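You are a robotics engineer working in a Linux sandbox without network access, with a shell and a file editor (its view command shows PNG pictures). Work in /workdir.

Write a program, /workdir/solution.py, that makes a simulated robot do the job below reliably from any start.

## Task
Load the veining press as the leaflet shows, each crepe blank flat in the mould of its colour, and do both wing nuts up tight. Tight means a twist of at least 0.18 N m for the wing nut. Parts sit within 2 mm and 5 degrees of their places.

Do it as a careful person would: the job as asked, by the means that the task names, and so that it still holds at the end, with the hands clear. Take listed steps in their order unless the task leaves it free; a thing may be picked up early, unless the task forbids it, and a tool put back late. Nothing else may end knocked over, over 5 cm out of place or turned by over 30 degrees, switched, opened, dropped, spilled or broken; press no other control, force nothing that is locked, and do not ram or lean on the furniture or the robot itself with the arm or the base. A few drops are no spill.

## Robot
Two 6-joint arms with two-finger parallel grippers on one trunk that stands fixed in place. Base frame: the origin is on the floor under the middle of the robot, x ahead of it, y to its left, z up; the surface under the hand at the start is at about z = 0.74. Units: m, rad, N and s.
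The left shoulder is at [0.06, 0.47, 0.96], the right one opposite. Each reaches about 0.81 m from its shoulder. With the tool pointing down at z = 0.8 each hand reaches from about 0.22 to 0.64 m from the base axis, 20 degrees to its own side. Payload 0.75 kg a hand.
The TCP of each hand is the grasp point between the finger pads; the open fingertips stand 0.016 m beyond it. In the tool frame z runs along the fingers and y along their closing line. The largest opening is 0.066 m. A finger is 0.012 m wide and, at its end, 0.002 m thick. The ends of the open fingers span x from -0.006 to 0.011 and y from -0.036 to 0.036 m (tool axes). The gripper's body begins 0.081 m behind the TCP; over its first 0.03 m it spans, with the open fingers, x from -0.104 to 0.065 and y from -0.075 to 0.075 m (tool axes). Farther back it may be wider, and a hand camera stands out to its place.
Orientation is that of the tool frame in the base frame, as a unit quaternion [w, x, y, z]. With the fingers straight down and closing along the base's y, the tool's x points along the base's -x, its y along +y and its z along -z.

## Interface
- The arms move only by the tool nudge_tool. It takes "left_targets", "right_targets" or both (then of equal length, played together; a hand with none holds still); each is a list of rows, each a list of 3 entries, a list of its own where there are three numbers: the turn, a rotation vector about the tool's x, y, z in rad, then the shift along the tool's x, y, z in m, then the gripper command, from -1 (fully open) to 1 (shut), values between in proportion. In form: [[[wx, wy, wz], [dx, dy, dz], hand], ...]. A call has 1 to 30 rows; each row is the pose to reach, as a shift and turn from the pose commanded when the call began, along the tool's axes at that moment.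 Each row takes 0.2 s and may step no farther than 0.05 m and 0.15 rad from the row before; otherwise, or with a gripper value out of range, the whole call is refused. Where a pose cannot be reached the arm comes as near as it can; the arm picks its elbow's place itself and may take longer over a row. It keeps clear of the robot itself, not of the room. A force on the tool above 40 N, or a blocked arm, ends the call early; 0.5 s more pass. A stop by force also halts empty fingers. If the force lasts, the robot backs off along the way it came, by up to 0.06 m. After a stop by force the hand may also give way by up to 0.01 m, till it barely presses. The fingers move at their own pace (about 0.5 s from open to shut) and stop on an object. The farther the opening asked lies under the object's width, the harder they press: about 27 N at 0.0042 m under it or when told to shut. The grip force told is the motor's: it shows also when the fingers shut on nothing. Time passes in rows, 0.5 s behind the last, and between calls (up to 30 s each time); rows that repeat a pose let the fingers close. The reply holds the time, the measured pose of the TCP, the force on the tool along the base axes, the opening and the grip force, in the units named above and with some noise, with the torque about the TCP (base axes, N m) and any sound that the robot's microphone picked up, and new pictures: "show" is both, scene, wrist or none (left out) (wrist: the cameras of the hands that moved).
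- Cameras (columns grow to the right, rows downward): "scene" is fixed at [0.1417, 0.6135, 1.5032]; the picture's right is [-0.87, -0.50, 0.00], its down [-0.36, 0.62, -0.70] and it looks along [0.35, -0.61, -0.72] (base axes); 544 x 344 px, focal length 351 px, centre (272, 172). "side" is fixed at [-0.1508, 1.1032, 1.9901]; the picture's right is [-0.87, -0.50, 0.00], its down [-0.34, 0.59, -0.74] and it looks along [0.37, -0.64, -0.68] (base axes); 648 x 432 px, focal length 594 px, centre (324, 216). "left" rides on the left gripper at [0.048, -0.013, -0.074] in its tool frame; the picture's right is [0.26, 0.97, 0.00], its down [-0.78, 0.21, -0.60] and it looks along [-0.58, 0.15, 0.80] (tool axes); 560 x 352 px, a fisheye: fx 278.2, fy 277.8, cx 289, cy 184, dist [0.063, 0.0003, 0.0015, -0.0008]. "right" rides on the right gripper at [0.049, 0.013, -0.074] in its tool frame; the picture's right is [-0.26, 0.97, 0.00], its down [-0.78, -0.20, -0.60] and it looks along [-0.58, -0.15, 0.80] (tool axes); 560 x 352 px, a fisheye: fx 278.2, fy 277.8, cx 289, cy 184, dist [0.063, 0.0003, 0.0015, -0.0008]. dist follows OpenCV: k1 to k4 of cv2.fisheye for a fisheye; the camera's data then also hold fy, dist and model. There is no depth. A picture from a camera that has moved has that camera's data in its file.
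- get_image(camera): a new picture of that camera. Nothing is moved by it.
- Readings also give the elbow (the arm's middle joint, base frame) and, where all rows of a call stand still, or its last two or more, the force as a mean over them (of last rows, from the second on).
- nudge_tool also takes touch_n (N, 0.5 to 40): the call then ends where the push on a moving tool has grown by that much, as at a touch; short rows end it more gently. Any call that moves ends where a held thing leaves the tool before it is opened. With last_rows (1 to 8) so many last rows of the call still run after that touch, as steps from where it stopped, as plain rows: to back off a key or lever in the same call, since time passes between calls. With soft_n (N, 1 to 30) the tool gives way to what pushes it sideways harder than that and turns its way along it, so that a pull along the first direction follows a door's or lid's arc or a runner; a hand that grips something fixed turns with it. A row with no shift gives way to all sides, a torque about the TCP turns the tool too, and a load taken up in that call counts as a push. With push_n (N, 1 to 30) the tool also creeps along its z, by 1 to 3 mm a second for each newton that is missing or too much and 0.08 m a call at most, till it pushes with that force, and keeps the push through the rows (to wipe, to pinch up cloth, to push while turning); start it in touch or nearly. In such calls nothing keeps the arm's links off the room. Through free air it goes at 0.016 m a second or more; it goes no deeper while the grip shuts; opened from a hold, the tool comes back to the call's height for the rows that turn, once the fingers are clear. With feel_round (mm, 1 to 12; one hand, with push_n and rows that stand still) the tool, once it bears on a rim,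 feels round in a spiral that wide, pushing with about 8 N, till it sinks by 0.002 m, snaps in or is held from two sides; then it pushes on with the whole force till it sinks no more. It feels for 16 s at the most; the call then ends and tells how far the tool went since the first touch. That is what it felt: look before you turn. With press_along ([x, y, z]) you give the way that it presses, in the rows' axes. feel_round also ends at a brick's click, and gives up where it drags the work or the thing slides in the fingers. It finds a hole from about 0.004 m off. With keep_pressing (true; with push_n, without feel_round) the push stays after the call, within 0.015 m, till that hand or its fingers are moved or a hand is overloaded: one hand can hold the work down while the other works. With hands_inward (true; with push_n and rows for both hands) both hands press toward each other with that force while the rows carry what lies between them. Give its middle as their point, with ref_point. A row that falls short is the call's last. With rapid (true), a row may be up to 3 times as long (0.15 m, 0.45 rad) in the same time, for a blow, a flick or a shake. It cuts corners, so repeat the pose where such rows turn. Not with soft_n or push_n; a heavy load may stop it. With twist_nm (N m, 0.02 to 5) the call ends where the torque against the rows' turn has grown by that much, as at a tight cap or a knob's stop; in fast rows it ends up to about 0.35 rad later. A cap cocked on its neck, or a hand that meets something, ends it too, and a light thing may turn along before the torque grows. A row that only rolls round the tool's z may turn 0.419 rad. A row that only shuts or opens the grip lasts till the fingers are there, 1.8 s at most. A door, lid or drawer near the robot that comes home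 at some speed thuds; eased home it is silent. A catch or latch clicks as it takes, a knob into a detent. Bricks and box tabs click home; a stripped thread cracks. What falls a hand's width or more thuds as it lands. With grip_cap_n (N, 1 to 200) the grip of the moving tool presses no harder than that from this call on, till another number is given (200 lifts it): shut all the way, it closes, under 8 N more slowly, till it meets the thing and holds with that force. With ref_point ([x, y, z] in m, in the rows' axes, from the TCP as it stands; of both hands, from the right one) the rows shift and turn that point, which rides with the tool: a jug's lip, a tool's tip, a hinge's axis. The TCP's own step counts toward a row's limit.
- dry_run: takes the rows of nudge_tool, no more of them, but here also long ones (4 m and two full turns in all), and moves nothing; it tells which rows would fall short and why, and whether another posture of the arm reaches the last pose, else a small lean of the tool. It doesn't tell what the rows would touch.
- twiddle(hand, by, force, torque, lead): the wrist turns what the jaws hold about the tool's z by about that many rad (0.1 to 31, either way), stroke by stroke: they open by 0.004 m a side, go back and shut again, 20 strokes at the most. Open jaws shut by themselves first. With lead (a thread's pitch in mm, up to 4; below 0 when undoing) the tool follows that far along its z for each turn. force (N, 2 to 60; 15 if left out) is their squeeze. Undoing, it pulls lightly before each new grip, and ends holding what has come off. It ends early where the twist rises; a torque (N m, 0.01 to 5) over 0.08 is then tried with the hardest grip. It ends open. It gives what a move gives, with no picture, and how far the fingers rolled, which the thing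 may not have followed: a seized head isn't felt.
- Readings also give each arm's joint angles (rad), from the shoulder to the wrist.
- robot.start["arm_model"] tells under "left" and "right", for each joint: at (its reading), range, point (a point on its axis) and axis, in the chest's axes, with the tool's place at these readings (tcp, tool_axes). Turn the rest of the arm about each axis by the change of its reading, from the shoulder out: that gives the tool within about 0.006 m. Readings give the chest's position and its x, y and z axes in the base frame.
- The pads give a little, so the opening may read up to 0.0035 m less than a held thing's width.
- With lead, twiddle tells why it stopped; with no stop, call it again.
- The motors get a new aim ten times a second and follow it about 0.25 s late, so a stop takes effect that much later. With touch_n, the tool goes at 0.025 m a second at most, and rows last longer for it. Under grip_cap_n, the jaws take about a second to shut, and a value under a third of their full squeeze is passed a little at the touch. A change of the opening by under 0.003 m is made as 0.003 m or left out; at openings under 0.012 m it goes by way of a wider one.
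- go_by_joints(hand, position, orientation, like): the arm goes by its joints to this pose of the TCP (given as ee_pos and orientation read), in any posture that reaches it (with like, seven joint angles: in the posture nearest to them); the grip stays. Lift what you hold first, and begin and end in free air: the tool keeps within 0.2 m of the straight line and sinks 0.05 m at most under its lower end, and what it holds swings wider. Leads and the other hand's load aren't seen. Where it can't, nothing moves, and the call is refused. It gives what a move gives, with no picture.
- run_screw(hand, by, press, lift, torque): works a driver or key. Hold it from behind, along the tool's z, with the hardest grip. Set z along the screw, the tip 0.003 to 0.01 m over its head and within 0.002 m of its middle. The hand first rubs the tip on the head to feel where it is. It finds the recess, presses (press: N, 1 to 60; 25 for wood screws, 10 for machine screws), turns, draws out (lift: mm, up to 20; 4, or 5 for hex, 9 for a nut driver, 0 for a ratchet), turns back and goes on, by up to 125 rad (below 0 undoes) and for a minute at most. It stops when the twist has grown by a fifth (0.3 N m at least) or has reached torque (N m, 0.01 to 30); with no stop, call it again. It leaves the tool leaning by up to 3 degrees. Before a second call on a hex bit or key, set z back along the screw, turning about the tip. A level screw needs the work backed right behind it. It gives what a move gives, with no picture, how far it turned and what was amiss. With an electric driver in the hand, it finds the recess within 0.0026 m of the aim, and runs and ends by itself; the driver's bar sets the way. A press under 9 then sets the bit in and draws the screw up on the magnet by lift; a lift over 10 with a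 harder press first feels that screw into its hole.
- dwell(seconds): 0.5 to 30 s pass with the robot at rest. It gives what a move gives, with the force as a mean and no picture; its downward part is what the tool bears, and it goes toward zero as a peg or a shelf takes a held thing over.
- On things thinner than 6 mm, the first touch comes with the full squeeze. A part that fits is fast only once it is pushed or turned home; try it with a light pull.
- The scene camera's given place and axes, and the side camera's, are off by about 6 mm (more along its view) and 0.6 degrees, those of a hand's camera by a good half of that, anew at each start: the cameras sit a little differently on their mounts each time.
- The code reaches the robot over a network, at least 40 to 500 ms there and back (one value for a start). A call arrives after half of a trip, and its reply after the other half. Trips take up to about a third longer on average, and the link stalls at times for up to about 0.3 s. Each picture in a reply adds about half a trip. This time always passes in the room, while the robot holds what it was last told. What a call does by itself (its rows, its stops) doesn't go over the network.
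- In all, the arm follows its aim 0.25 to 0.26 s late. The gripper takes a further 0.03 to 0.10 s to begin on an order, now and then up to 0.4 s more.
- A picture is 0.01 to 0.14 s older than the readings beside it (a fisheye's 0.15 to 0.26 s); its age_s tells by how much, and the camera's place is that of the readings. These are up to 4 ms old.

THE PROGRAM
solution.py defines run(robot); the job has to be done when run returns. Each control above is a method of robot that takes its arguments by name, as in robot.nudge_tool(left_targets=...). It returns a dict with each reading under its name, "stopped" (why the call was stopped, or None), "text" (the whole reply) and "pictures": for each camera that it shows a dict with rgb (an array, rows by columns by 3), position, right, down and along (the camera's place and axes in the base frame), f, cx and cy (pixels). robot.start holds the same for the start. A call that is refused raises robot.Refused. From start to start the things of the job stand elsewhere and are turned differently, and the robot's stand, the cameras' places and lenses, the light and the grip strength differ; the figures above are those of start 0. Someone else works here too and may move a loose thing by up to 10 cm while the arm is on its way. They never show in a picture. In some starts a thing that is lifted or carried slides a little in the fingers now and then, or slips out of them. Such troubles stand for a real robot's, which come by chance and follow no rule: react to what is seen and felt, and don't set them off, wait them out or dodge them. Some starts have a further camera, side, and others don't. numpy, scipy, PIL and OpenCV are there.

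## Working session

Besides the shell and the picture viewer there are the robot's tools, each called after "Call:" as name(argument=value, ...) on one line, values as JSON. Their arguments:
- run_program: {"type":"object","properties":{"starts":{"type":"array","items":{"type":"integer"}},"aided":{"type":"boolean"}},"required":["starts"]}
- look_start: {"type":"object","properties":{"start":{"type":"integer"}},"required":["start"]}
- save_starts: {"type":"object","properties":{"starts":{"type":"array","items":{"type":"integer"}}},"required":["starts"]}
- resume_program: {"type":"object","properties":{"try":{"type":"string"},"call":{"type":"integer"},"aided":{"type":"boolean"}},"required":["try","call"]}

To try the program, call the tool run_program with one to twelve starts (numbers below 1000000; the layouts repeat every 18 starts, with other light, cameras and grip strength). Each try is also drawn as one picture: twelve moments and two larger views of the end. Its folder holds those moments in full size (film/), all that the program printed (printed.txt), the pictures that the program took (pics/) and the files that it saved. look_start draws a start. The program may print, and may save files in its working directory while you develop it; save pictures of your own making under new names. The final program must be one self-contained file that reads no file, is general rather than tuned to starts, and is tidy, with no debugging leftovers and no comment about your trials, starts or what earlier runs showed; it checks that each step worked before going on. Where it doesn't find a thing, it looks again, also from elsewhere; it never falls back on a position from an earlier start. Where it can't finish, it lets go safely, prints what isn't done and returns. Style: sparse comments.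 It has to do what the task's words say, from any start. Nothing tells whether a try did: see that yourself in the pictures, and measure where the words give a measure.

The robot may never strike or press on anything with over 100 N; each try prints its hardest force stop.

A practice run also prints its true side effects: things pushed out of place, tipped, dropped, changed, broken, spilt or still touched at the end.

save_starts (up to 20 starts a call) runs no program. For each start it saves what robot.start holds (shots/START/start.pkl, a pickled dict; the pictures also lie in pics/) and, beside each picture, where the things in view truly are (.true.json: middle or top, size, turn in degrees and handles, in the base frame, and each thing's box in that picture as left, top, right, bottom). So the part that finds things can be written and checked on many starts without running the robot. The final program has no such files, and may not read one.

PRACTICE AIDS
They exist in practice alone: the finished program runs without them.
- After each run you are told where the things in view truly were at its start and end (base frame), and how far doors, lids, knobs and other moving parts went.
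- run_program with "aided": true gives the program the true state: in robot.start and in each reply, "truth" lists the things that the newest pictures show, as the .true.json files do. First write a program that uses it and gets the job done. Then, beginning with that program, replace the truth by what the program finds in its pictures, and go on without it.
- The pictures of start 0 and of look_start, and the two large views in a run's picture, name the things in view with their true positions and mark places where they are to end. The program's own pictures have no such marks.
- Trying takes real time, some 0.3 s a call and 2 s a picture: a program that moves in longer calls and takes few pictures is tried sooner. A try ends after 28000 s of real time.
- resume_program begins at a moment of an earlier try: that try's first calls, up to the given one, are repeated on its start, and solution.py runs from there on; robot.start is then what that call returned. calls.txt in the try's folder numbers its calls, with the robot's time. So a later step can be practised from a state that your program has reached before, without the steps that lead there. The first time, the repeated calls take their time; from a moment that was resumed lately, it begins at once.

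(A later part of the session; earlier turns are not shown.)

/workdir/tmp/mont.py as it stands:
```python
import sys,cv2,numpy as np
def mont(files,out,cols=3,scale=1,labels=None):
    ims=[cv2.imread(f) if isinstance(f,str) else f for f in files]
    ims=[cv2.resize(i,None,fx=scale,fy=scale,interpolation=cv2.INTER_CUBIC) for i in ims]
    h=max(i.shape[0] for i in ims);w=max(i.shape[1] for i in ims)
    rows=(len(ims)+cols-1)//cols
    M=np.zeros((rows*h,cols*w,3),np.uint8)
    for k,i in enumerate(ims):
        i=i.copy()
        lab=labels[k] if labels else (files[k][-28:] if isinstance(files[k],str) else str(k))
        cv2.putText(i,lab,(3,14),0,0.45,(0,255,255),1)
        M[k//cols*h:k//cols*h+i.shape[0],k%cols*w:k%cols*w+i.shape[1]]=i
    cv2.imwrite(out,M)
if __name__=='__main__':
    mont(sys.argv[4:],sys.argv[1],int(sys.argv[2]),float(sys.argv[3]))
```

View /workdir/tmp/m1.png

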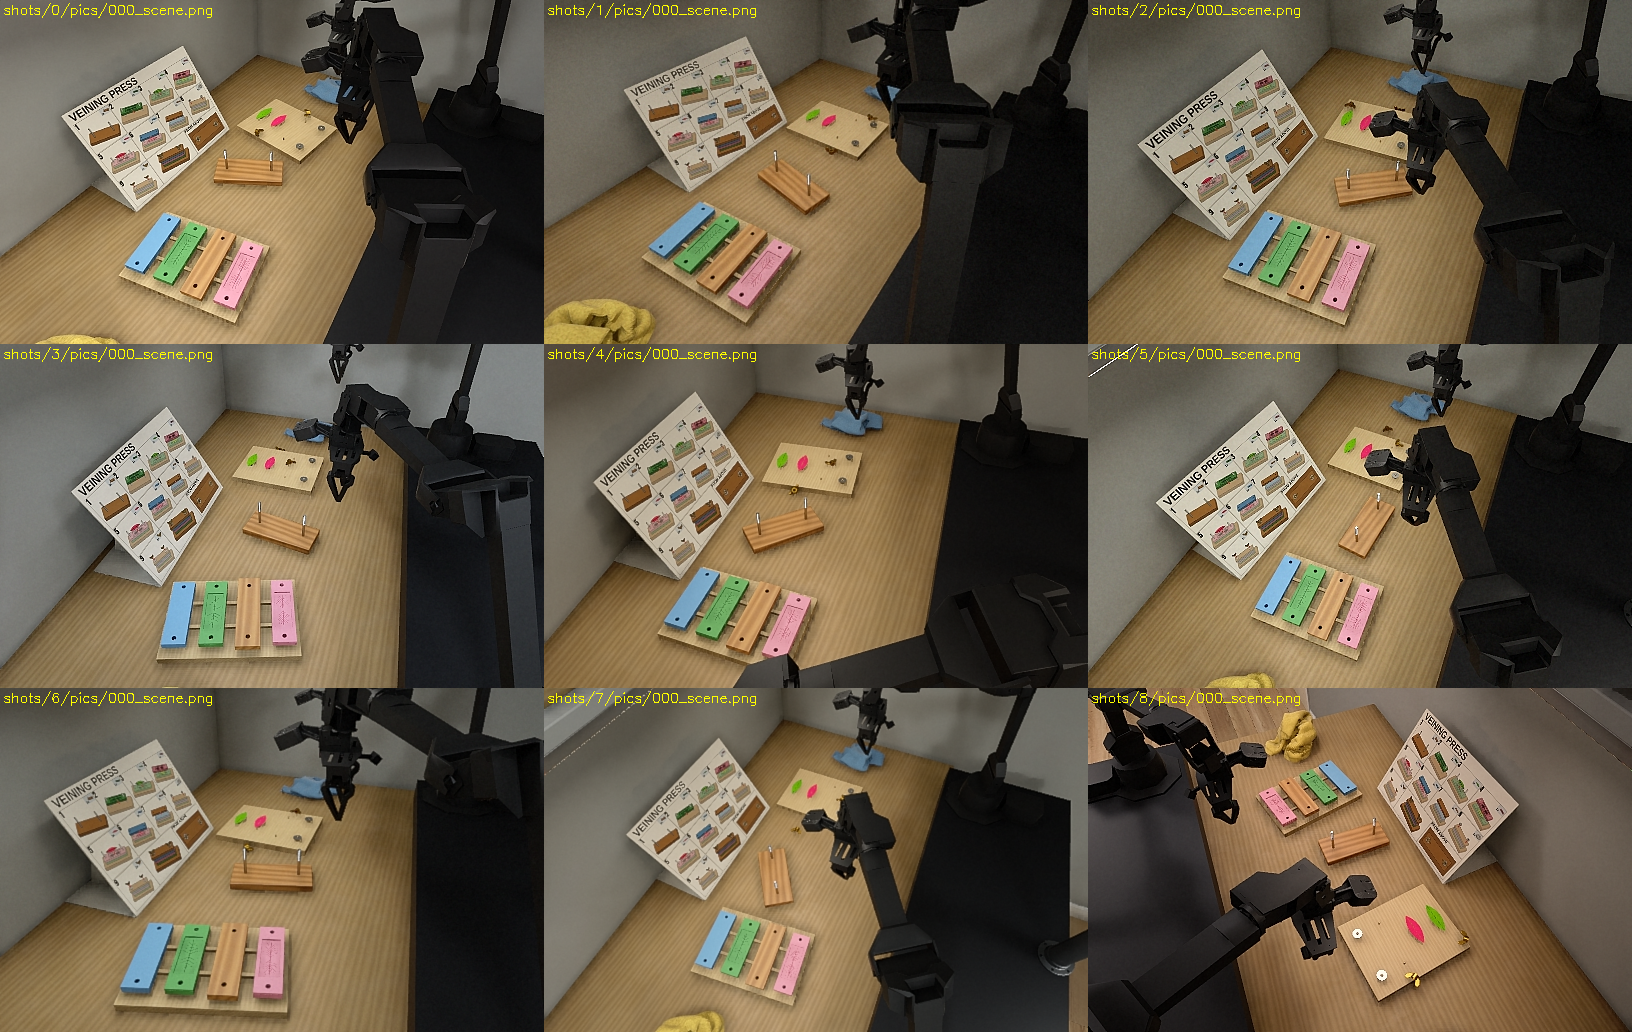

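View /workdir/tmp/m2.png

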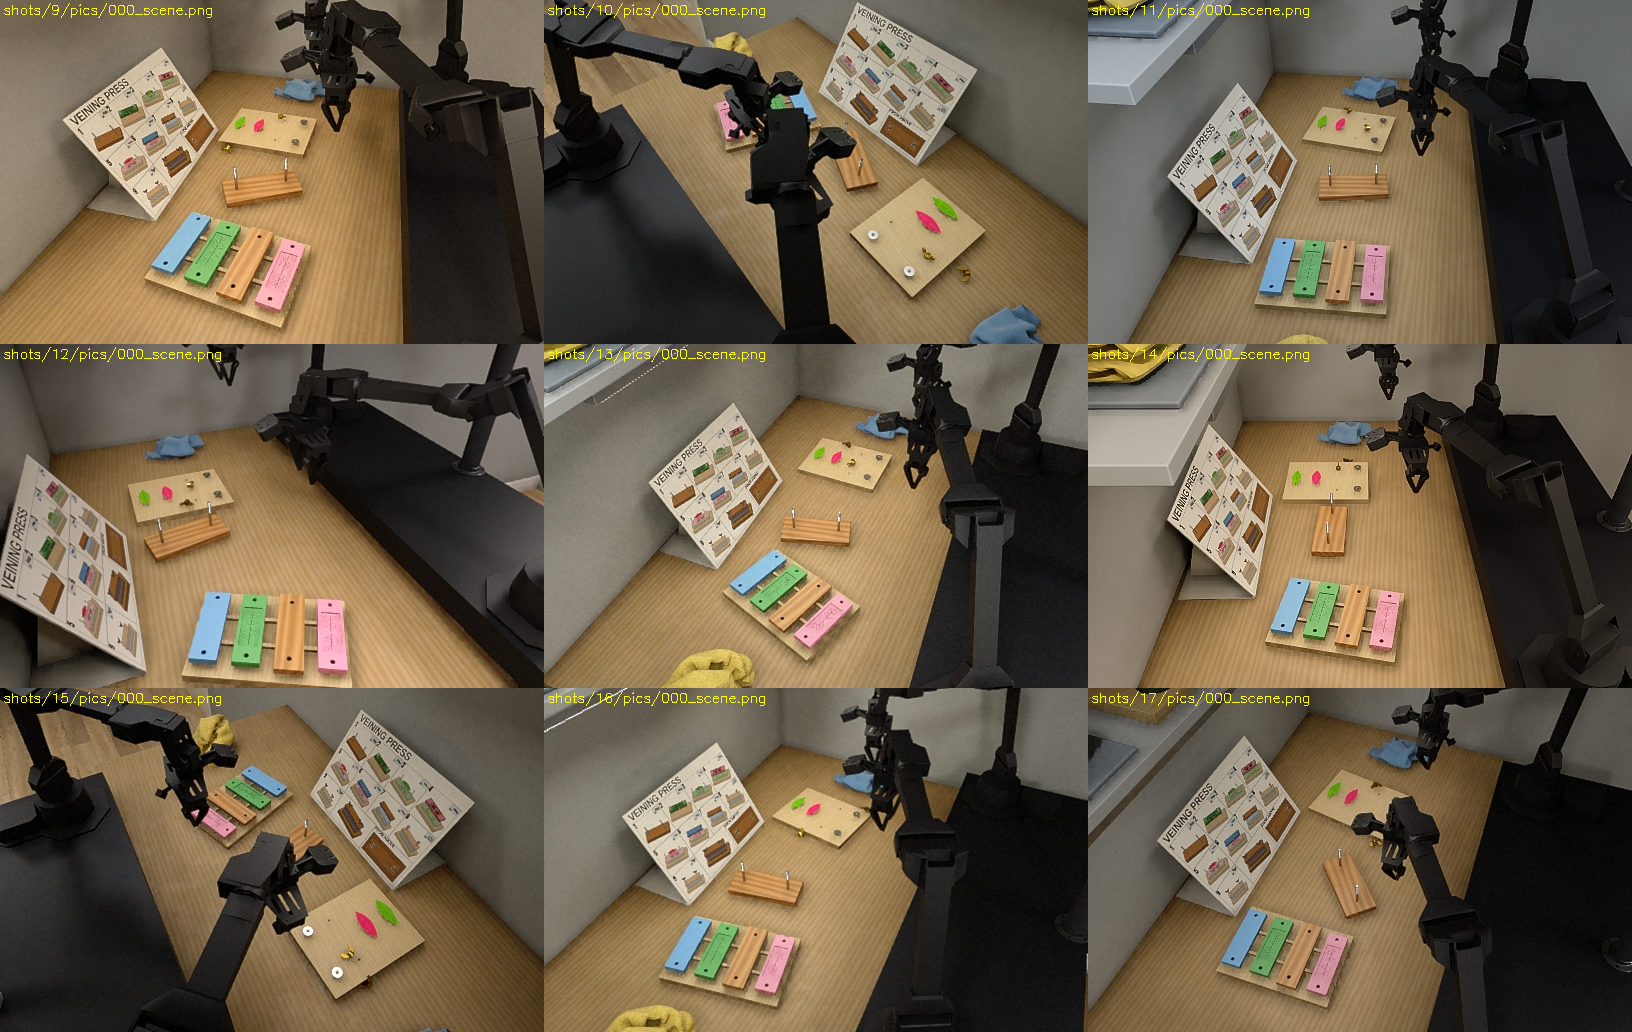

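```bash
cd /workdir; cat > tmp/geo.py <<'E'
import numpy as np, cv2, json, pickle
def rays(c,uv):
    uv=np.atleast_2d(np.asarray(uv,float))
    x=(uv[:,0]-c['cx'])/c['f']; y=(uv[:,1]-c['cy'])/c.get('fy',c['f'])
    if c.get('model')=='fisheye':
        k=c['dist']; rd=np.hypot(x,y); t=rd.copy()
        for _ in range(8):
            t2=t*t
            t=t-(t*(1+k[0]*t2+k[1]*t2**2+k[2]*t2**3+k[3]*t2**4)-rd)/(1+3*k[0]*t2+5*k[1]*t2**2+7*k[2]*t2**3+9*k[3]*t2**4)
        s=np.sin(t)/np.maximum(rd,1e-9); d=np.c_[x*s,y*s,np.cos(t)]
    else:
        d=np.c_[x,y,np.ones_like(x)]; d/=np.linalg.norm(d,axis=1)[:,None]
    return d@np.array([c['right'],c['down'],c['along']])
def proj(c,P):
    P=np.asarray(P,float); q=(P-np.array(c['position']))@np.array([c['right'],c['down'],c['along']]).T
    if c.get('model')=='fisheye':
        k=c['dist']; r=np.hypot(q[...,0],q[...,1]); t=np.arctan2(r,q[...,2]); t2=t*t
        s=t*(1+k[0]*t2+k[1]*t2**2+k[2]*t2**3+k[3]*t2**4)/np.maximum(r,1e-9)
    else: s=1/q[...,2]
    return np.stack([c['cx']+c['f']*q[...,0]*s,c['cy']+c.get('fy',c['f'])*q[...,1]*s],-1)
def onz(c,uv,z):
    d=rays(c,uv); p=np.array(c['position']); return p+d*((z-p[2])/d[:,2])[:,None]
E
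python3 - <<'E'
import sys; sys.path.insert(0,'tmp')
from geo import *
d=pickle.load(open('shots/0/start.pkl','rb'))
c=d['pictures']['scene'];s=d['pictures']['side']
print(onz(c,[[137,211],[228,125]],0.74), onz(s,[[190,266],[275,177]],0.74))
def tri(c,u,s,v):
    a=rays(c,u)[0];b=rays(s,v)[0]
    t=np.linalg.lstsq(np.c_[a,-b],s['position']-c['position'],rcond=None)[0]
    return c['position']+t[0]*a, s['position']+t[1]*b
print(tri(c,[62,116],s,[132,173]),tri(c,[185,46],s,[233,105]))
for i in range(18):
    d=pickle.load(open(f'shots/{i}/start.pkl','rb'))
    r=d['pictures']['right'];print(i,r['rgb'].shape,r['f'],r['cx'],r['cy'],r['dist'],d['pictures']['scene']['f'],d['pictures']['scene']['rgb'].shape,d['pictures']['side']['position'],d['pictures']['side']['f'],d['arm_model']['left']['point'][1],d['arm_model']['right']['point'][1])
E
```

```text
[[ 0.75778572  0.2810432   0.74      ]
 [ 0.75802987 -0.15442481  0.74      ]] [[ 0.75659717  0.2941575   0.74      ]
 [ 0.76994809 -0.16611316  0.74      ]]
(array([0.94055123, 0.2602688 , 0.97924666]), array([0.94103391, 0.25895236, 0.98087009])) (array([ 0.89355223, -0.15626307,  0.99507598]), array([ 0.89872224, -0.14783809,  0.98996275]))
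0 (352, 560, 3) 278.2 289.0 184.0 [ 0.063   0.0003  0.0015 -0.0008] 351.2 (344, 544, 3) [-0.1508  1.1032  1.9901] 593.5 [0.06, 0.47, 0.0] [0.06, -0.47, 0.0]
1 (352, 560, 3) 278.2 289.0 184.0 [ 0.063   0.0003  0.0015 -0.0008] 360.2 (344, 544, 3) [0.656  1.0828 1.6082] 593.5 [0.06, 0.47, 0.0] [0.06, -0.47, 0.0]
2 (352, 560, 3) 278.2 289.0 184.0 [ 0.063   0.0003  0.0015 -0.0008] 362.5 (344, 544, 3) [0.0641 1.0596 2.0236] 593.5 [0.06, 0.47, 0.0] [0.06, -0.47, 0.0]
3 (352, 560, 3) 278.2 289.0 184.0 [ 0.063   0.0003  0.0015 -0.0008] 370.7 (344, 544, 3) [-0.1114  0.812   2.2542] 593.5 [0.06, 0.47, 0.0] [0.06, -0.47, 0.0]
4 (352, 560, 3) 278.2 289.0 184.0 [ 0.063   0.0003  0.0015 -0.0008] 467.0 (344, 544, 3) [ 0.4747 -0.6108  1.6257] 392.0 [0.06, 0.47, 0.0] [0.06, -0.47, 0.0]
5 (352, 560, 3) 278.2 289.0 184.0 [ 0.063   0.0003  0.0015 -0.0008] 334.4 (344, 544, 3) [-0.0759 -0.5841  1.9213] 593.5 [0.06, 0.47, 0.0] [0.06, -0.47, 0.0]
6 (352, 560, 3) 278.2 289.0 184.0 [ 0.063   0.0003  0.0015 -0.0008] 396.2 (344, 544, 3) [0.6331 1.4004 1.6934] 593.5 [0.06, 0.47, 0.0] [0.06, -0.47, 0.0]
7 (352, 560, 3) 278.2 289.0 184.0 [ 0.063   0.0003  0.0015 -0.0008] 320.8 (344, 544, 3) [ 0.5302 -0.5831  1.6384] 417.9 [0.06, 0.47, 0.0] [0.06, -0.47, 0.0]
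8 (352, 560, 3) 278.2 289.0 184.0 [ 0.063   0.0003  0.0015 -0.0008] 362.0 (344, 544, 3) [0.1184 0.6424 1.425 ] 485.2 [0.06, 0.47, 0.0] [0.06, -0.47, 0.0]
9 (352, 560, 3) 278.2 289.0 184.0 [ 0.063   0.0003  0.0015 -0.0008] 362.6 (344, 544, 3) [0.1648 1.3133 1.7935] 593.5 [0.06, 0.47, 0.0] [0.06, -0.47, 0.0]
10 (352, 560, 3) 278.2 289.0 184.0 [ 0.063   0.0003  0.0015 -0.0008] 384.7 (344, 544, 3) [-0.0256  1.043   2.1815] 593.5 [0.06, 0.47, 0.0] [0.06, -0.47, 0.0]
11 (352, 560, 3) 278.2 289.0 184.0 [ 0.063   0.0003  0.0015 -0.0008] 472.6 (344, 544, 3) [ 0.2712 -0.2683  1.7944] 569.3 [0.06, 0.47, 0.0] [0.06, -0.47, 0.0]
12 (352, 560, 3) 278.2 289.0 184.0 [ 0.063   0.0003  0.0015 -0.0008] 403.5 (344, 544, 3) [-0.0191  0.977   2.169 ] 593.5 [0.06, 0.47, 0.0] [0.06, -0.47, 0.0]
13 (352, 560, 3) 278.2 289.0 184.0 [ 0.063   0.0003  0.0015 -0.0008] 466.0 (344, 544, 3) [-0.043   1.5934  2.2686] 593.5 [0.06, 0.47, 0.0] [0.06, -0.47, 0.0]
14 (352, 560, 3) 278.2 289.0 184.0 [ 0.063   0.0003  0.0015 -0.0008] 472.6 (344, 544, 3) [-0.0459  1.1973  1.8512] 593.5 [0.06, 0.47, 0.0] [0.06, -0.47, 0.0]
15 (352, 560, 3) 278.2 289.0 184.0 [ 0.063   0.0003  0.0015 -0.0008] 367.5 (344, 544, 3) [0.271  0.7464 1.4341] 473.3 [0.06, 0.47, 0.0] [0.06, -0.47, 0.0]
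16 (352, 560, 3) 278.2 289.0 184.0 [ 0.063   0.0003  0.0015 -0.0008] 472.6 (344, 544, 3) [ 0.3037 -0.4354  1.6605] 439.6 [0.06, 0.47, 0.0] [0.06, -0.47, 0.0]
17 (352, 560, 3) 278.2 289.0 184.0 [ 0.063   0.0003  0.0015 -0.0008] 472.4 (344, 544, 3) [-0.1601  1.6511  2.0442] 593.5 [0.06, 0.47, 0.0] [0.06, -0.47, 0.0]
```

```bash
cd /workdir; mkdir -p dev; cat > dev/lib0.py <<'E'
import numpy as np, cv2, pickle, time, os
from scipy.spatial.transform import Rotation as Rot
np.set_printoptions(precision=4,suppress=True,linewidth=160)
def quat2R(q): return Rot.from_quat([q[1],q[2],q[3],q[0]]).as_matrix()
def rv(v): return Rot.from_rotvec(v).as_matrix()
def log(R): return Rot.from_matrix(R).as_rotvec()
DOWN=np.diag([-1.,1,-1])
def down(yaw=0,pitch=0): return rv([0,0,yaw])@rv([0,-pitch,0])@DOWN
LOG=[]
class Arm:
    def __init__(s,robot,side):
        s.r=robot;s.side=side;s.last=robot.start;s.read(robot.start);s.pc=s.p.copy();s.Rc=s.R.copy();s.g=-1.
    def read(s,o):
        s.last=o;s.p=np.array(o[s.side+'_ee_pos']);s.R=quat2R(o[s.side+'_orientation'])
    def rows(s,p,R,g,v=0.04,w=0.12,hold=0):
        d=s.Rc.T@(p-s.pc);a=log(s.Rc.T@R)
        n=int(max(1,np.ceil(np.linalg.norm(d)/v),np.ceil(np.linalg.norm(a)/w)))
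        return [[list(a*min(1,k/n)),list(d*min(1,k/n)),g] for k in range(1,n+1+hold)]
    def go(s,p=None,R=None,g=None,v=0.04,w=0.12,hold=0,**kw):
        p=s.pc if p is None else np.array(p,float);R=s.Rc if R is None else R;g=s.g if g is None else g
        while True:
            rows=s.rows(p,R,g,v,w,hold);part=rows[:30]
            o=s.r.nudge_tool(**{s.side+'_targets':part},**kw)
            s.pc=s.pc+s.Rc@np.array(part[-1][1]);s.Rc=s.Rc@rv(part[-1][0]);s.g=g
            s.read(o)
            if o['stopped'] or len(rows)<=30: break
        print(s.side,'t',o['time'],'cmd',s.pc,'err',(s.p-s.pc)*1e3,'rot',np.degrees(log(s.R@s.Rc.T)),'F',o[s.side+'_contact_force'],'open',o[s.side+'_opening'],o['stopped'])
        return o
    def pic(s,tag=''):
        o=s.r.get_image(camera=s.side);LOG.append((tag,s.side,dict(o),s.pc.copy(),s.Rc.copy()));return o
def dump(): pickle.dump(LOG,open('log.pkl','wb'))
E
cat > dev/e1.py <<'E'
def run(robot):
    print(os.getcwd(),os.listdir('.'),os.path.exists('/workdir/dev'),[a for a in dir(robot) if a[0]!='_'])
    print(robot.start.get('truth'))
    L=Arm(robot,'left');R=Arm(robot,'right')
    o=R.go();print(o['text']);print({k:v for k,v in o.items() if k not in('text','pictures')})
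    L.go([0.3,0.35,1.05],down())
    for p,pitch,yaw in [([0.60,0.05,1.0],0.5,0),([0.68,0.16,0.99],0.6,0),([0.68,0.06,0.99],0.6,0),([0.68,-0.04,0.99],0.6,0),([0.67,-0.04,0.92],0.6,0),([0.67,0.06,0.92],0.6,0),([0.67,0.16,0.92],0.6,0)]:
        R.go(p,down(yaw,pitch),hold=2);o=R.pic('leaflet')
    print(o['text']);print({k:v for k,v in o.items() if k not in('text','pictures')})
    R.go([0.55,0.0,0.98],down())
    R.go([0.55,0.0,0.90],down(),hold=2);R.pic()
    R.go([0.55,-0.228,0.90],down(),hold=2);R.pic()
    R.go([0.64,-0.24,0.82],down(),hold=2);R.pic()
    R.go([0.545,-0.324,0.81],down(),hold=2);R.pic()
    R.go([0.487,-0.152,0.81],down(),hold=2);R.pic()
    R.go([0.45,-0.228,0.95],down())
    L.go([0.555,0.334,0.87],down(),hold=2);L.pic()
    L.go([0.42,0.32,0.85],down(),hold=2);L.pic()
    dump()
E
cat dev/lib0.py dev/e1.py > solution.py
```

```text
(no output)
```

Call:
run_program(starts=[0], aided=true)

```text
start 0: the program ran to its end; ended at 40 s after 32 calls; force stops 0; side effects: none; picture: runs/003_start0/film.png
truly, at the start (base frame, m): veining press base middle [0.572, 0.012, 0.788], turned 27.0 degrees; leaf mould middle [0.555, 0.334, 0.773], turned -81.0 degrees; wired leaf blank middle [0.673, -0.246, 0.767], turned -100.0 degrees; petal mould middle [0.405, 0.311, 0.773], turned -81.0 degrees; wired petal blank middle [0.609, -0.234, 0.767], turned -100.0 degrees; cover mould middle [0.63, 0.346, 0.773], turned -81.0 degrees; pressure plate middle [0.48, 0.322, 0.773], turned -81.0 degrees; thick washer middle [0.487, -0.152, 0.767], turned -100.0 degrees; thick washer middle [0.466, -0.27, 0.767], turned -100.0 degrees; wing nut middle [0.637, -0.146, 0.766], turned -91.0 degrees; wing nut middle [0.545, -0.324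, 0.766], turned 115.0 degrees; blank board middle [0.575, -0.228, 0.755], turned -100.0 degrees; blue linen napkin middle [0.527, -0.51, 0.76], its own corners [[0.514, -0.512, 0.741], [0.455, -0.566, 0.741], [0.544, -0.542, 0.787], [0.643, -0.487, 0.741]], 16% lying open
truly, at the end (base frame, m): veining press base middle [0.572, 0.012, 0.788], turned 27.0 degrees; leaf mould middle [0.555, 0.334, 0.773], turned -81.0 degrees; wired leaf blank middle [0.673, -0.246, 0.767], turned -100.0 degrees; petal mould middle [0.405, 0.311, 0.773], turned -81.0 degrees; wired petal blank middle [0.609, -0.234, 0.767], turned -100.0 degrees; cover mould middle [0.63, 0.346, 0.773], turned -81.0 degrees; pressure plate middle [0.48, 0.322, 0.773], turned -81.0 degrees; thick washer middle [0.487, -0.152, 0.767], turned -100.0 degrees; thick washer middle [0.466, -0.27, 0.767], turned -100.0 degrees; wing nut middle [0.637, -0.146, 0.766], turned -91.0 degrees; wing nut middle [0.545, -0.324, 0.766], turned 115.0 degrees; mould board middle [0.517, 0.328, 0.753], turned -81.0 degrees; blue linen napkin middle [0.527, -0.51, 0.76], its own corners [[0.514, -0.512, 0.741], [0.455, -0.566, 0.741], [0.544, -0.542, 0.787], [0.643, -0.487, 0.741]], 16% lying open; yellow t-shirt middle [0.568, 0.668, 0.775], its own corners (two of the hem, then the upper outer ends) [[0.628, 0.693, 0.741], [0.578, 0.646, 0.741], [0.464, 0.68, 0.742], [0.544, 0.708, 0.741]], the middle of its top edge [0.553, 0.689, 0.817], 17% lying open
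.78]}, {'name': 'thick washer', 'centre': [0.487, -0.152, 0.767], 'size': [0.024, 0.024, 0.003], 'yaw': -100.0, 'tilt': 0, 'foot_top_z': [0.766, 0.769]}, {'name': 'thick washer', 'centre': [0.466, -0.27, 0.767], 'size': [0.024, 0.024, 0.003], 'yaw': -100.0, 'tilt': 0, 'foot_top_z': [0.766, 0.769]}, {'name': 'wing nut', 'centre': [0.637, -0.146, 0.766], 'size': [0.039, 0.016, 0.021], 'yaw': -91.0, 'tilt': 90, 'foot_top_z': [0.758, 0.774]}, {'name': 'wing nut', 'centre': [0.545, -0.324, 0.766], 'size': [0.039, 0.016, 0.021], 'yaw': 115.0, 'tilt': 90, 'foot_top_z': [0.758, 0.774]}, {'name': 'blank board', 'centre': [0.575, -0.228, 0.755], 'size': [0.21, 0.27, 0.031], 'yaw': -100.0, 'tilt': 0, 'foot_top_z': [0.74, 0.771]}, {'name': 'mould board', 'centre': [0.517, 0.328, 0.753], 'size': [0.2, 0.296, 0.026], 'yaw': -81.0, 'tilt': 0, 'foot_top_z': [0.74, 0.766]}, {'name': 'veining press leaflet', 'centre': [0.847, 0.075, 0.873], 'size': [0.42, 0.193, 0.265], 'yaw': -92.0, 'tilt': 0, 'foot_top_z': [0.74, 1.005]}, {'name': 'blue linen napkin', 'centre': [0.527, -0.51, 0.76], 'corners': [[0.432, -0.561, 0.753], [0.572, -0.572, 0.763], [0.643, -0.487, 0.741], [0.475, -0.452, 0.754]], 'top_z': 0.799, 'own_corners': [[0.514, -0.512, 0.741], [0.455, -0.566, 0.741], [0.544, -0.542, 0.787], [0.643, -0.487, 0.741]], 'lies_open': 0.16}]}
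right t 20.2 cmd [0.55 0.   0.98] err [-140.3 -255.5   41.6] rot [-0.3454 18.1895 -0.2302] F [4.2, 2.1, 0.5] open 0.066 None
right t 21.8 cmd [ 0.55 -0.    0.9 ] err [-167.3 -260.4   44.4] rot [-0.3452 18.7549 -0.5753] F [3.2, 0.8, -0.1] open 0.066 None
right t 24.6 cmd [ 0.55  -0.228  0.9  ] err [-167.7 -256.4   46.9] rot [ 0.5754 18.5289 -0.1151] F [3.6, 0.2, -0.5] open 0.066 None
right t 27.0 cmd [ 0.64 -0.24  0.82] err [-201.  -255.4   27.4] rot [ 0.6906 18.4157  0.2302] F [-1.9, -0.1, 0.1] open 0.066 None
right t 29.4 cmd [ 0.545 -0.324  0.81 ] err [-188.8 -241.    51.6] rot [ 1.2661 18.1857  2.6473] F [6.6, 7.8, -0.4] open 0.066 None
right t 32.0 cmd [ 0.487 -0.152  0.81 ] err [-191.1 -257.5   74.1] rot [ 0.3451 18.0583  0.3451] F [1.7, 0.5, -0.4] open 0.066 None
right t 34.2 cmd [ 0.45  -0.228  0.95 ] err [-149.1 -257.4   73.4] rot [ 0.691  18.8867  0.1152] F [-0.5, -0.2, -1.1] open 0.066 None
left t 37.0 cmd [0.555 0.334 0.87 ] err [-4.1 -3.1 -2.7] rot [-0.9167  0.6875  0.3438] F [-4.4, 1.9, -1.0] open 0.066 None
left t 39.4 cmd [0.42 0.32 0.85] err [-2.3 -3.2 -3.9] rot [-0.5729  0.8021  0.    ] F [2.5, -1.3, -0.5] open 0.066 None
```

```bash
cd /workdir; ls -R runs/003_start0 | head -60; cut -c1-700 runs/003_start0/printed.txt | head -70; cut -c1-200 runs/003_start0/calls.txt | head
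```

```text
runs/003_start0:
calls.txt
film
film.png
log.pkl
pics
printed.txt
solution.py

runs/003_start0/film:
00_0s.png
01_5s.png
02_5s.png
03_11s.png
04_18s.png
05_18s.png
06_25s.png
07_25s.png
08_30s.png
09_37s.png
10_37s.png
11_40s.png

runs/003_start0/pics:
000_left.json
000_left.png
000_right.json
000_right.png
000_scene.json
000_scene.png
000_side.json
000_side.png
005_right.json
005_right.png
007_right.json
007_right.png
009_right.json
009_right.png
012_right.json
012_right.png
014_right.json
014_right.png
016_right.json
016_right.png
019_right.json
019_right.png
022_right.json
022_right.png
025_right.json
025_right.png
027_right.json
027_right.png
029_right.json
029_right.png
032_right.json
032_right.png
036_left.json
036_left.png
038_left.json
038_left.png
/workdir/runs/003_start0 ['.link', 'solution.py', 'printed.txt', 'pics'] True ['Refused', 'start']
[{'name': 'veining press base', 'centre': [0.572, 0.012, 0.788], 'size': [0.2, 0.09, 0.096], 'yaw': 27.0, 'tilt': 0, 'foot_top_z': [0.74, 0.836]}, {'name': 'leaf mould', 'centre': [0.555, 0.334, 0.773], 'size': [0.16, 0.05, 0.014], 'yaw': -81.0, 'tilt': 0, 'foot_top_z': [0.766, 0.78]}, {'name': 'wired leaf blank', 'centre': [0.673, -0.246, 0.767], 'size': [0.084, 0.03, 0.003], 'yaw': -100.0, 'tilt': 0, 'foot_top_z': [0.766, 0.769]}, {'name': 'petal mould', 'centre': [0.405, 0.311, 0.773], 'size': [0.16, 0.05, 0.014], 'yaw': -81.0, 'tilt': 0, 'foot_top_z': [0.766, 0.78]}, {'name': 'wired petal blank', 'centre': [0.609, -0.234, 0.767], 'size': [0.084, 0.03, 0.003], 'yaw': -100.0, 'tilt': 0, 'f
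right t 0.9 cmd [ 0.4402 -0.3011  0.9904] err [ 0.9  0.6 -0.1] rot [ 0.115  -0.2289 -0.0001] F [1.0, 0.2, 0.3] open 0.066 None
time: 0.9
left_ee_pos: [0.2785, 0.0791, 1.082]
left_orientation: [-0.005, 0.003, 1.0, 0.01]
left_contact_force: [-0.5, -1.4, 1.0]
left_mean force: [0.28, -0.66, 0.55]
left_torque: [0.04, 0.05, 0.0]
left_opening: 0.066
left_gripper_force: 0.1
left_joint angles: [1.061, 0.347, 0.0, 1.021, 0.0, 1.794, 1.056]
left_elbow: [0.137, 0.332, 1.2219]
right_ee_pos: [0.4411, -0.3005, 0.9903]
right_orientation: [-0.007, -0.002, 1.0, -0.003]
right_contact_force: [1.0, 0.2, 0.3]
right_mean force: [1.11, 0.35, 0.74]
right_torque: [-0.05, 0.05, 0.03]
right_opening: 0.066
right_gripper_force: 0.0
right_joint angles: [0.417, 0.222, 0.0, 1.515, 0.002, 1.421, 0.412]
right_elbow: [0.1739, -0.4201, 1.2389]
right joints allow a turn about the tool's z of: [2.618, -3.316]
chest position: [-0.0, -0.0001, 0.9601]
chest axes: [[1.0, 0.0, 0.0], [0.0, 1.0, 0.0], [0.0, 0.0, 1.0]]
{'stopped': None, 'time': 0.9, 'left_ee_pos': [0.2785, 0.0791, 1.082], 'left_orientation': [-0.005, 0.003, 1.0, 0.01], 'left_contact_force': [-0.5, -1.4, 1.0], 'left_mean force': [0.28, -0.66, 0.55], 'left_torque': [0.04, 0.05, 0.0], 'left_opening': 0.066, 'left_gripper_force': 0.1, 'left_joint angles': [1.061, 0.347, 0.0, 1.021, 0.0, 1.794, 1.056], 'left_elbow': [0.137, 0.332, 1.2219], 'right_ee_pos': [0.4411, -0.3005, 0.9903], 'right_orientation': [-0.007, -0.002, 1.0, -0.003], 'right_contact_force': [1.0, 0.2, 0.3], 'right_mean force': [1.11, 0.35, 0.74], 'right_torque': [-0.05, 0.05, 0.03], 'right_opening': 0.066, 'right_gripper_force': 0.0, 'right_joint angles': [0.417, 0.222, 0.0, 1.51
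left t 3.2 cmd [0.3  0.35 1.05] err [ 0.5 -3.2  0.2] rot [-0.6875  0.2292  0.3438] F [1.1, -0.5, 1.9] open 0.066 None
right t 5.4 cmd [0.6  0.05 1.  ] err [ -65.9 -148.4   -4.7] rot [-0.4167 12.6632 -0.225 ] F [-2.3, -1.5, 0.6] open 0.066 None
right t 6.8 cmd [0.68 0.16 0.99] err [-145.6 -258.4    5.4] rot [-0.4058 18.2792 -0.246 ] F [-1.1, -1.0, 0.0] open 0.066 None
right t 9.1 cmd [0.68 0.06 0.99] err [-146.1 -256.7   -5.2] rot [-0.8119 19.0893 -0.4922] F [3.7, 3.1, 0.7] open 0.066 None
right t 11.4 cmd [ 0.68 -0.04  0.99] err [-146.2 -257.1   -1.9] rot [-0.4059 19.0896 -0.2461] F [3.8, 1.8, 0.4] open 0.066 None
right t 13.4 cmd [ 0.67 -0.04  0.92] err [-166.3 -258.4    6.4] rot [-0.33   19.0897 -0.1021] F [2.8, 1.7, -0.3] open 0.066 None
right t 15.6 cmd [0.67 0.06 0.92] err [-170.9 -259.5   12.5] rot [-0.4319 18.2792  0.2278] F [-2.6, -2.5, -0.5] open 0.066 None
right t 17.8 cmd [0.67 0.16 0.92] err [-169.5 -259.9   10.8] rot [-0.686  18.3926  0.2698] F [-3.0, -3.2, -0.6] open 0.066 None
taken
{'stopped': None, 'taken': '', 'truth': [{'name': 'veining press base', 'centre': [0.572, 0.012, 0.788], 'size': [0.2, 0.09, 0.096], 'yaw': 27.0, 'tilt': 0, 'foot_top_z': [0.74, 0.836]}, {'name': 'leaf mould', 'centre': [0.555, 0.334, 0.773], 'size': [0.16, 0.05, 0.014], 'yaw': -81.0, 'tilt': 0, 'foot_top_z': [0.766, 0.78]}, {'name': 'wired leaf blank', 'centre': [0.673, -0.246, 0.767], 'size': [0.084, 0.03, 0.003], 'yaw': -100.0, 'tilt': 0, 'foot_top_z': [0.766, 0.769]}, {'name': 'petal mould', 'centre': [0.405, 0.311, 0.773], 'size': [0.16, 0.05, 0.014], 'yaw': -81.0, 'tilt': 0, 'foot_top_z': [0.766, 0.78]}, {'name': 'wired petal blank', 'centre': [0.609, -0.234, 0.767], 'size': [0.084, 0.
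right t 20.2 cmd [0.55 0.   0.98] err [-140.3 -255.5   41.6] rot [-0.3454 18.1895 -0.2302] F [4.2, 2.1, 0.5] open 0.066 None
right t 21.8 cmd [ 0.55 -0.    0.9 ] err [-167.3 -260.4   44.4] rot [-0.3452 18.7549 -0.5753] F [3.2, 0.8, -0.1] open 0.066 None
right t 24.6 cmd [ 0.55  -0.228  0.9  ] err [-167.7 -256.4   46.9] rot [ 0.5754 18.5289 -0.1151] F [3.6, 0.2, -0.5] open 0.066 None
right t 27.0 cmd [ 0.64 -0.24  0.82] err [-201.  -255.4   27.4] rot [ 0.6906 18.4157  0.2302] F [-1.9, -0.1, 0.1] open 0.066 None
right t 29.4 cmd [ 0.545 -0.324  0.81 ] err [-188.8 -241.    51.6] rot [ 1.2661 18.1857  2.6473] F [6.6, 7.8, -0.4] open 0.066 None
right t 32.0 cmd [ 0.487 -0.152  0.81 ] err [-191.1 -257.5   74.1] rot [ 0.3451 18.0583  0.3451] F [1.7, 0.5, -0.4] open 0.066 None
right t 34.2 cmd [ 0.45  -0.228  0.95 ] err [-149.1 -257.4   73.4] rot [ 0.691  18.8867  0.1152] F [-0.5, -0.2, -1.1] open 0.066 None
left t 37.0 cmd [0.555 0.334 0.87 ] err [-4.1 -3.1 -2.7] rot [-0.9167  0.6875  0.3438] F [-4.4, 1.9, -1.0] open 0.066 None
left t 39.4 cmd [0.42 0.32 0.85] err [-2.3 -3.2 -3.9] rot [-0.5729  0.8021  0.    ] F [2.5, -1.3, -0.5] open 0.066 None
1 0.9 s nudge_tool
2 3.2 s nudge_tool
3 5.4 s nudge_tool
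4 5.7 s get_image
5 6.8 s nudge_tool
6 7.1 s get_image
7 9.1 s nudge_tool
8 9.4 s get_image
9 11.4 s nudge_tool
10 11.7 s get_image
```

```bash
cd /workdir; P=runs/003_start0/pics; python3 tmp/mont.py tmp/m1.png 2 1.6 $P/005_right.png $P/016_right.png $P/036_left.png $P/038_left.png
```

```text
(no output)
```

View /workdir/tmp/m1.png

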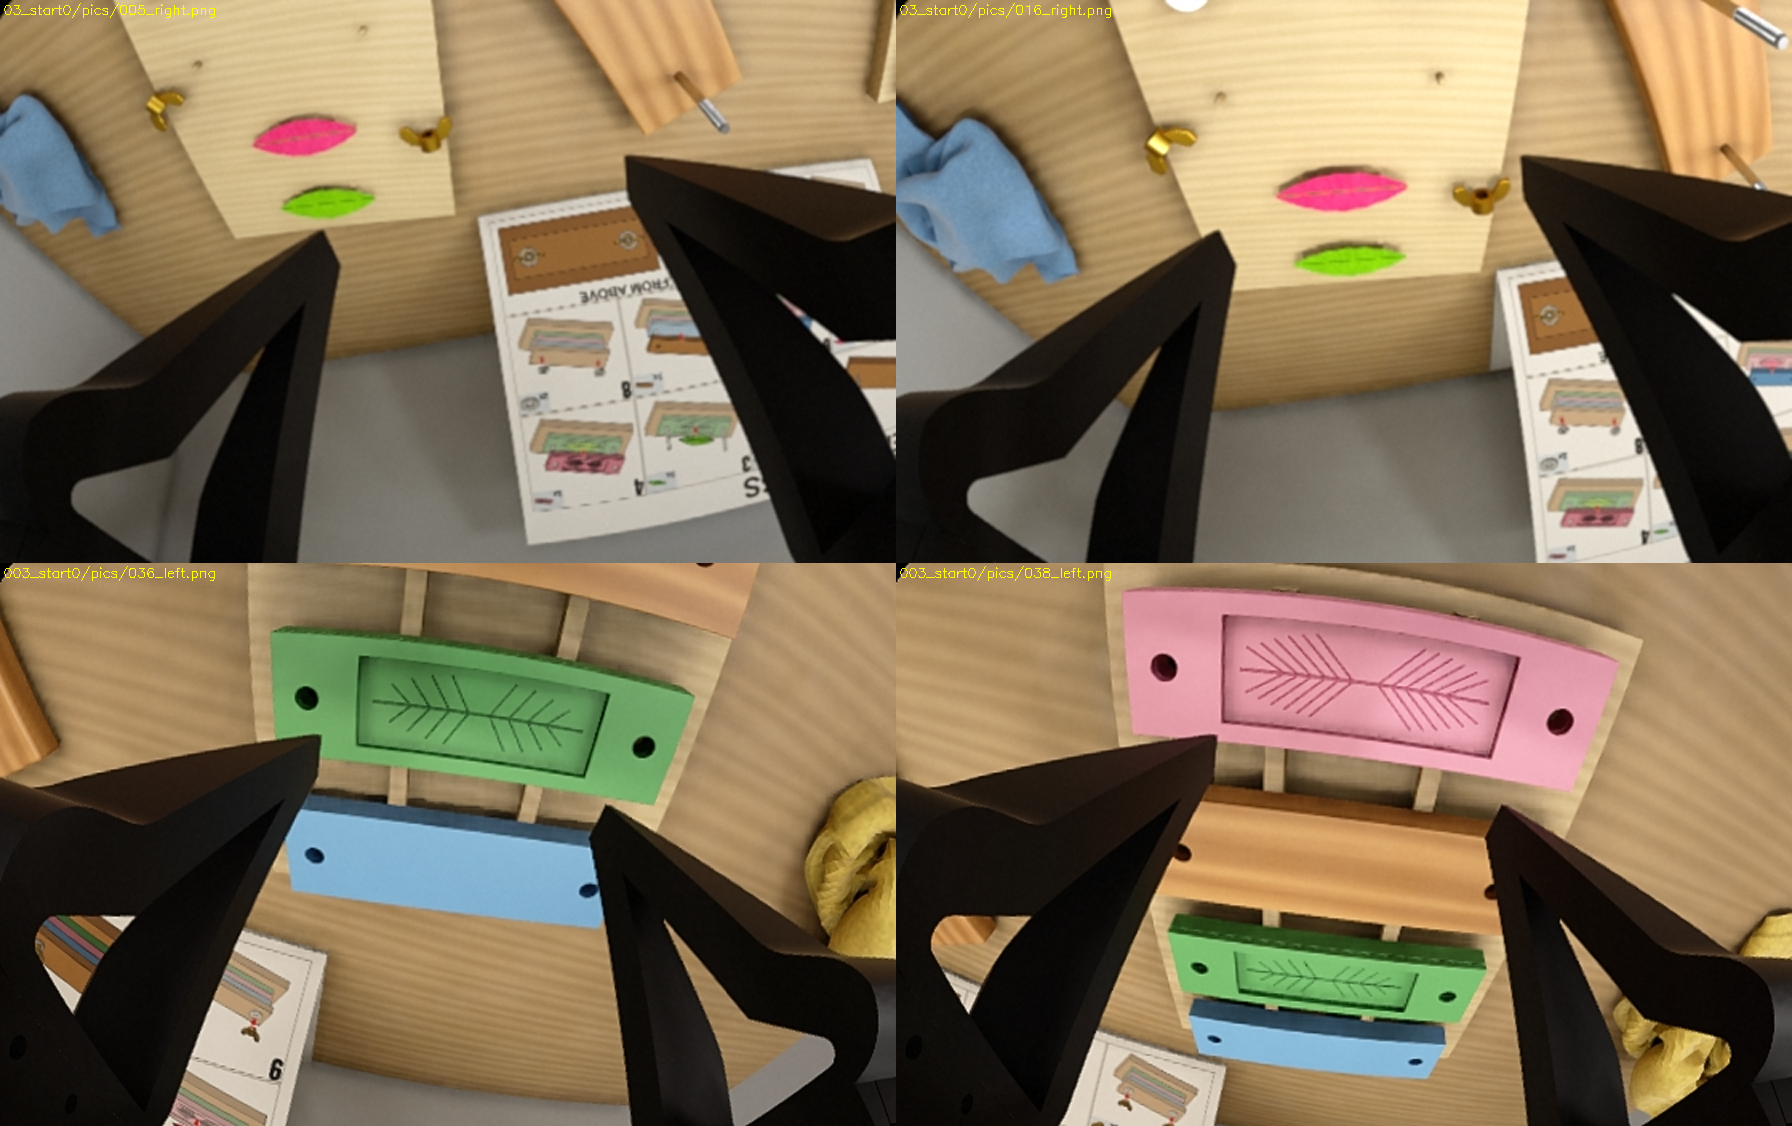

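```bash
cd /workdir; cat > dev/kin.py <<'E'
import numpy as np
from scipy.spatial.transform import Rotation as Rot
L1,L2,L3,KINK=0.30594,0.3,0.1997,0.1974
LO=np.array([-3.054,-1.815,0.035,-3.054,-1.832,-3.054]);HI=np.array([3.054,1.221,3.106,3.054,2.199,3.054])
SH={'left':np.array([0.06,0.47,0.96]),'right':np.array([0.06,-0.47,0.96])}
SG={'left':np.array([-1,1,1,-1,1,-1.]),'right':np.ones(6)}
def Rz(a): c,s=np.cos(a),np.sin(a);return np.array([[c,-s,0],[s,c,0],[0,0,1]])
def Ry(a): c,s=np.cos(a),np.sin(a);return np.array([[c,0,s],[0,1,0],[-s,0,c]])
def Rx(a): c,s=np.cos(a),np.sin(a);return np.array([[1,0,0],[0,c,-s],[0,s,c]])
def fk(side,q):
    a=Rz(q[0]);e=SH[side]+a@Ry(q[1]+KINK)[:,2]*L1
    f=a@Ry(q[1]+q[2]);w=e+f[:,2]*L2
    R=f@Rz(q[3])@Ry(q[4])@Rz(q[5])
    return w+R[:,2]*L3,R
def ik(side,p,R,flip=False):
    w=p-R[:,2]*L3-SH[side];d=np.linalg.norm(w)
    c=(d*d-L1*L1-L2*L2)/(2*L1*L2)
    if abs(c)>1: return None
    b=np.arccos(c);q0=np.arctan2(w[1],w[0])
    q1=np.arctan2(np.hypot(w[0],w[1]),w[2])-np.arctan2(L2*np.sin(b),L1+L2*np.cos(b))-KINK
    q2=b+KINK;M=(Rz(q0)@Ry(q1+q2)).T@R
    s=-1 if flip else 1
    return np.array([q0,q1,q2,np.arctan2(s*M[1,2],s*M[0,2]),s*np.arccos(np.clip(M[2,2],-1,1)),np.arctan2(s*M[2,1],-s*M[2,0])])
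def jq(o,side): return np.array(o[side+'_joint angles'])[[0,1,3,4,5,6]]*SG[side]
E
python3 - <<'E'
import sys,pickle; sys.path.insert(0,'dev')
from kin import *
np.set_printoptions(precision=4,suppress=True,linewidth=160)
for i in range(0,18,4):
    d=pickle.load(open(f'shots/{i}/start.pkl','rb'))
    for s in('left','right'):
        q=jq(d,s);p,R=fk(s,q);o=d[s+'_orientation'];Rm=Rot.from_quat(o[1:]+o[:1]).as_matrix()
        c=d['pictures'][s];Rc=np.array([c['right'],c['down'],c['along']]).T
        print(s,(p-d[s+'_ee_pos'])*1e3,np.degrees(Rot.from_matrix(R@Rm.T).as_rotvec()),ik(s,np.array(d[s+'_ee_pos']),Rm)-q)
        print('    cam',Rm.T@(c['position']-d[s+'_ee_pos']),np.degrees(Rot.from_matrix(Rm.T@Rc).as_rotvec()))
E
sed -n '/^taken/,$p' runs/003_start0/printed.txt | head -3 | tail -c 300
```

```text
left [ 0.2387 -0.2819  0.4856] [-0.141   0.0562  0.0586] [-0.0011 -0.0006  0.0026  0.0021 -0.0003  0.0004]
    cam [ 0.0483 -0.0131 -0.0733] [-31.0449 -24.108   72.302 ]
right [ 0.1511  0.0198 -0.2605] [0.0681 0.1373 0.0384] [ 0.0011 -0.0018  0.0016 -0.002  -0.0015  0.0021]
    cam [ 0.05    0.0129 -0.0734] [-25.7559 -33.4634 100.7726]
left [ 0.6305  0.1784 -0.2563] [-0.0265  0.0877 -0.0002] [ 0.0005 -0.0032  0.0033 -0.0003 -0.0016  0.0006]
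    cam [ 0.0481 -0.0131 -0.0729] [-31.0695 -23.958   72.4962]
right [-0.0898  0.1172 -0.2843] [-0.0284  0.0283  0.0411] [-0.0005 -0.0005 -0.0003  0.0003  0.0001  0.0002]
    cam [ 0.0508  0.0121 -0.0734] [-25.7106 -33.4249 100.7989]
left [ 0.1217 -0.6708  0.2507] [-0.1245  0.0257 -0.0564] [-0.0001 -0.0017  0.0037  0.0014 -0.0003 -0.0009]
    cam [ 0.0486 -0.0131 -0.0734] [-31.0973 -23.9248  72.4587]
right [ 0.1415  0.0196 -0.0237] [-0.0783 -0.0087  0.0254] [-0.0006 -0.0008  0.0008  0.0013 -0.0006 -0.0004]
    cam [ 0.0485  0.0145 -0.0737] [-25.7378 -33.3719 100.7716]
left [ 0.3222 -0.0746  0.2517] [ 0.0069 -0.0104 -0.0574] [-0.0003 -0.001   0.0026 -0.0003 -0.0016 -0.0013]
    cam [ 0.0488 -0.0129 -0.0733] [-31.145  -23.9756  72.4707]
right [ 0.3511  0.3357 -0.2288] [0.0569 0.0467 0.0566] [-0.     -0.0018  0.0013 -0.0011 -0.0001  0.001 ]
    cam [ 0.0489  0.0142 -0.0737] [-25.6761 -33.3871 100.7634]
left [-0.2229 -0.29    0.0479] [-0.0258  0.0548 -0.1139] [ 0.0003 -0.0007  0.0012  0.001  -0.0006 -0.0016]
    cam [ 0.0489 -0.0127 -0.0735] [-31.0449 -23.9106  72.425 ]
right [0.2254 0.558  0.2792] [-0.0549 -0.0452  0.1153] [-0.0014 -0.0015  0.0031  0.0012 -0.0014  0.0005]
    cam [ 0.0475  0.0139 -0.0736] [-25.6204 -33.4264 100.7014]
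[0.475, -0.452, 0.754]], 'top_z': 0.799, 'own_corners': [[0.514, -0.512, 0.741], [0.455, -0.566, 0.741], [0.544, -0.542, 0.787], [0.643, -0.487, 0.741]], 'lies_open': 0.16}]}
right t 20.2 cmd [0.55 0.   0.98] err [-140.3 -255.5   41.6] rot [-0.3454 18.1895 -0.2302] F [4.2, 2.1, 0.5] open 0.066 None
```

```bash
cd /workdir; python3 - <<'E'
import sys,pickle; sys.path.insert(0,'tmp');sys.path.insert(0,'dev')
from mont import *
from geo import *
from kin import *
ims=[]
for s in('right','left'):
  for i in range(0,18,2):
    d=pickle.load(open(f'shots/{i}/start.pkl','rb'));c=d['pictures'][s];o=d[s+'_orientation'];Rm=Rot.from_quat(o[1:]+o[:1]).as_matrix()
    im=cv2.resize(c['rgb'][70:190,160:430,::-1],None,fx=2,fy=2,interpolation=cv2.INTER_CUBIC)
    P=np.array([[x,y,0.016] for x in(-0.006,0.0,0.006) for y in(-.033,.033)])@Rm.T+d[s+'_ee_pos']
    for u in proj(c,P): cv2.circle(im,(int((u[0]-160)*2),int((u[1]-70)*2)),2,(0,0,255),-1)
    ims.append(im)
mont(ims,'tmp/m1.png',3,1)
E
```

```text
(no output)
```

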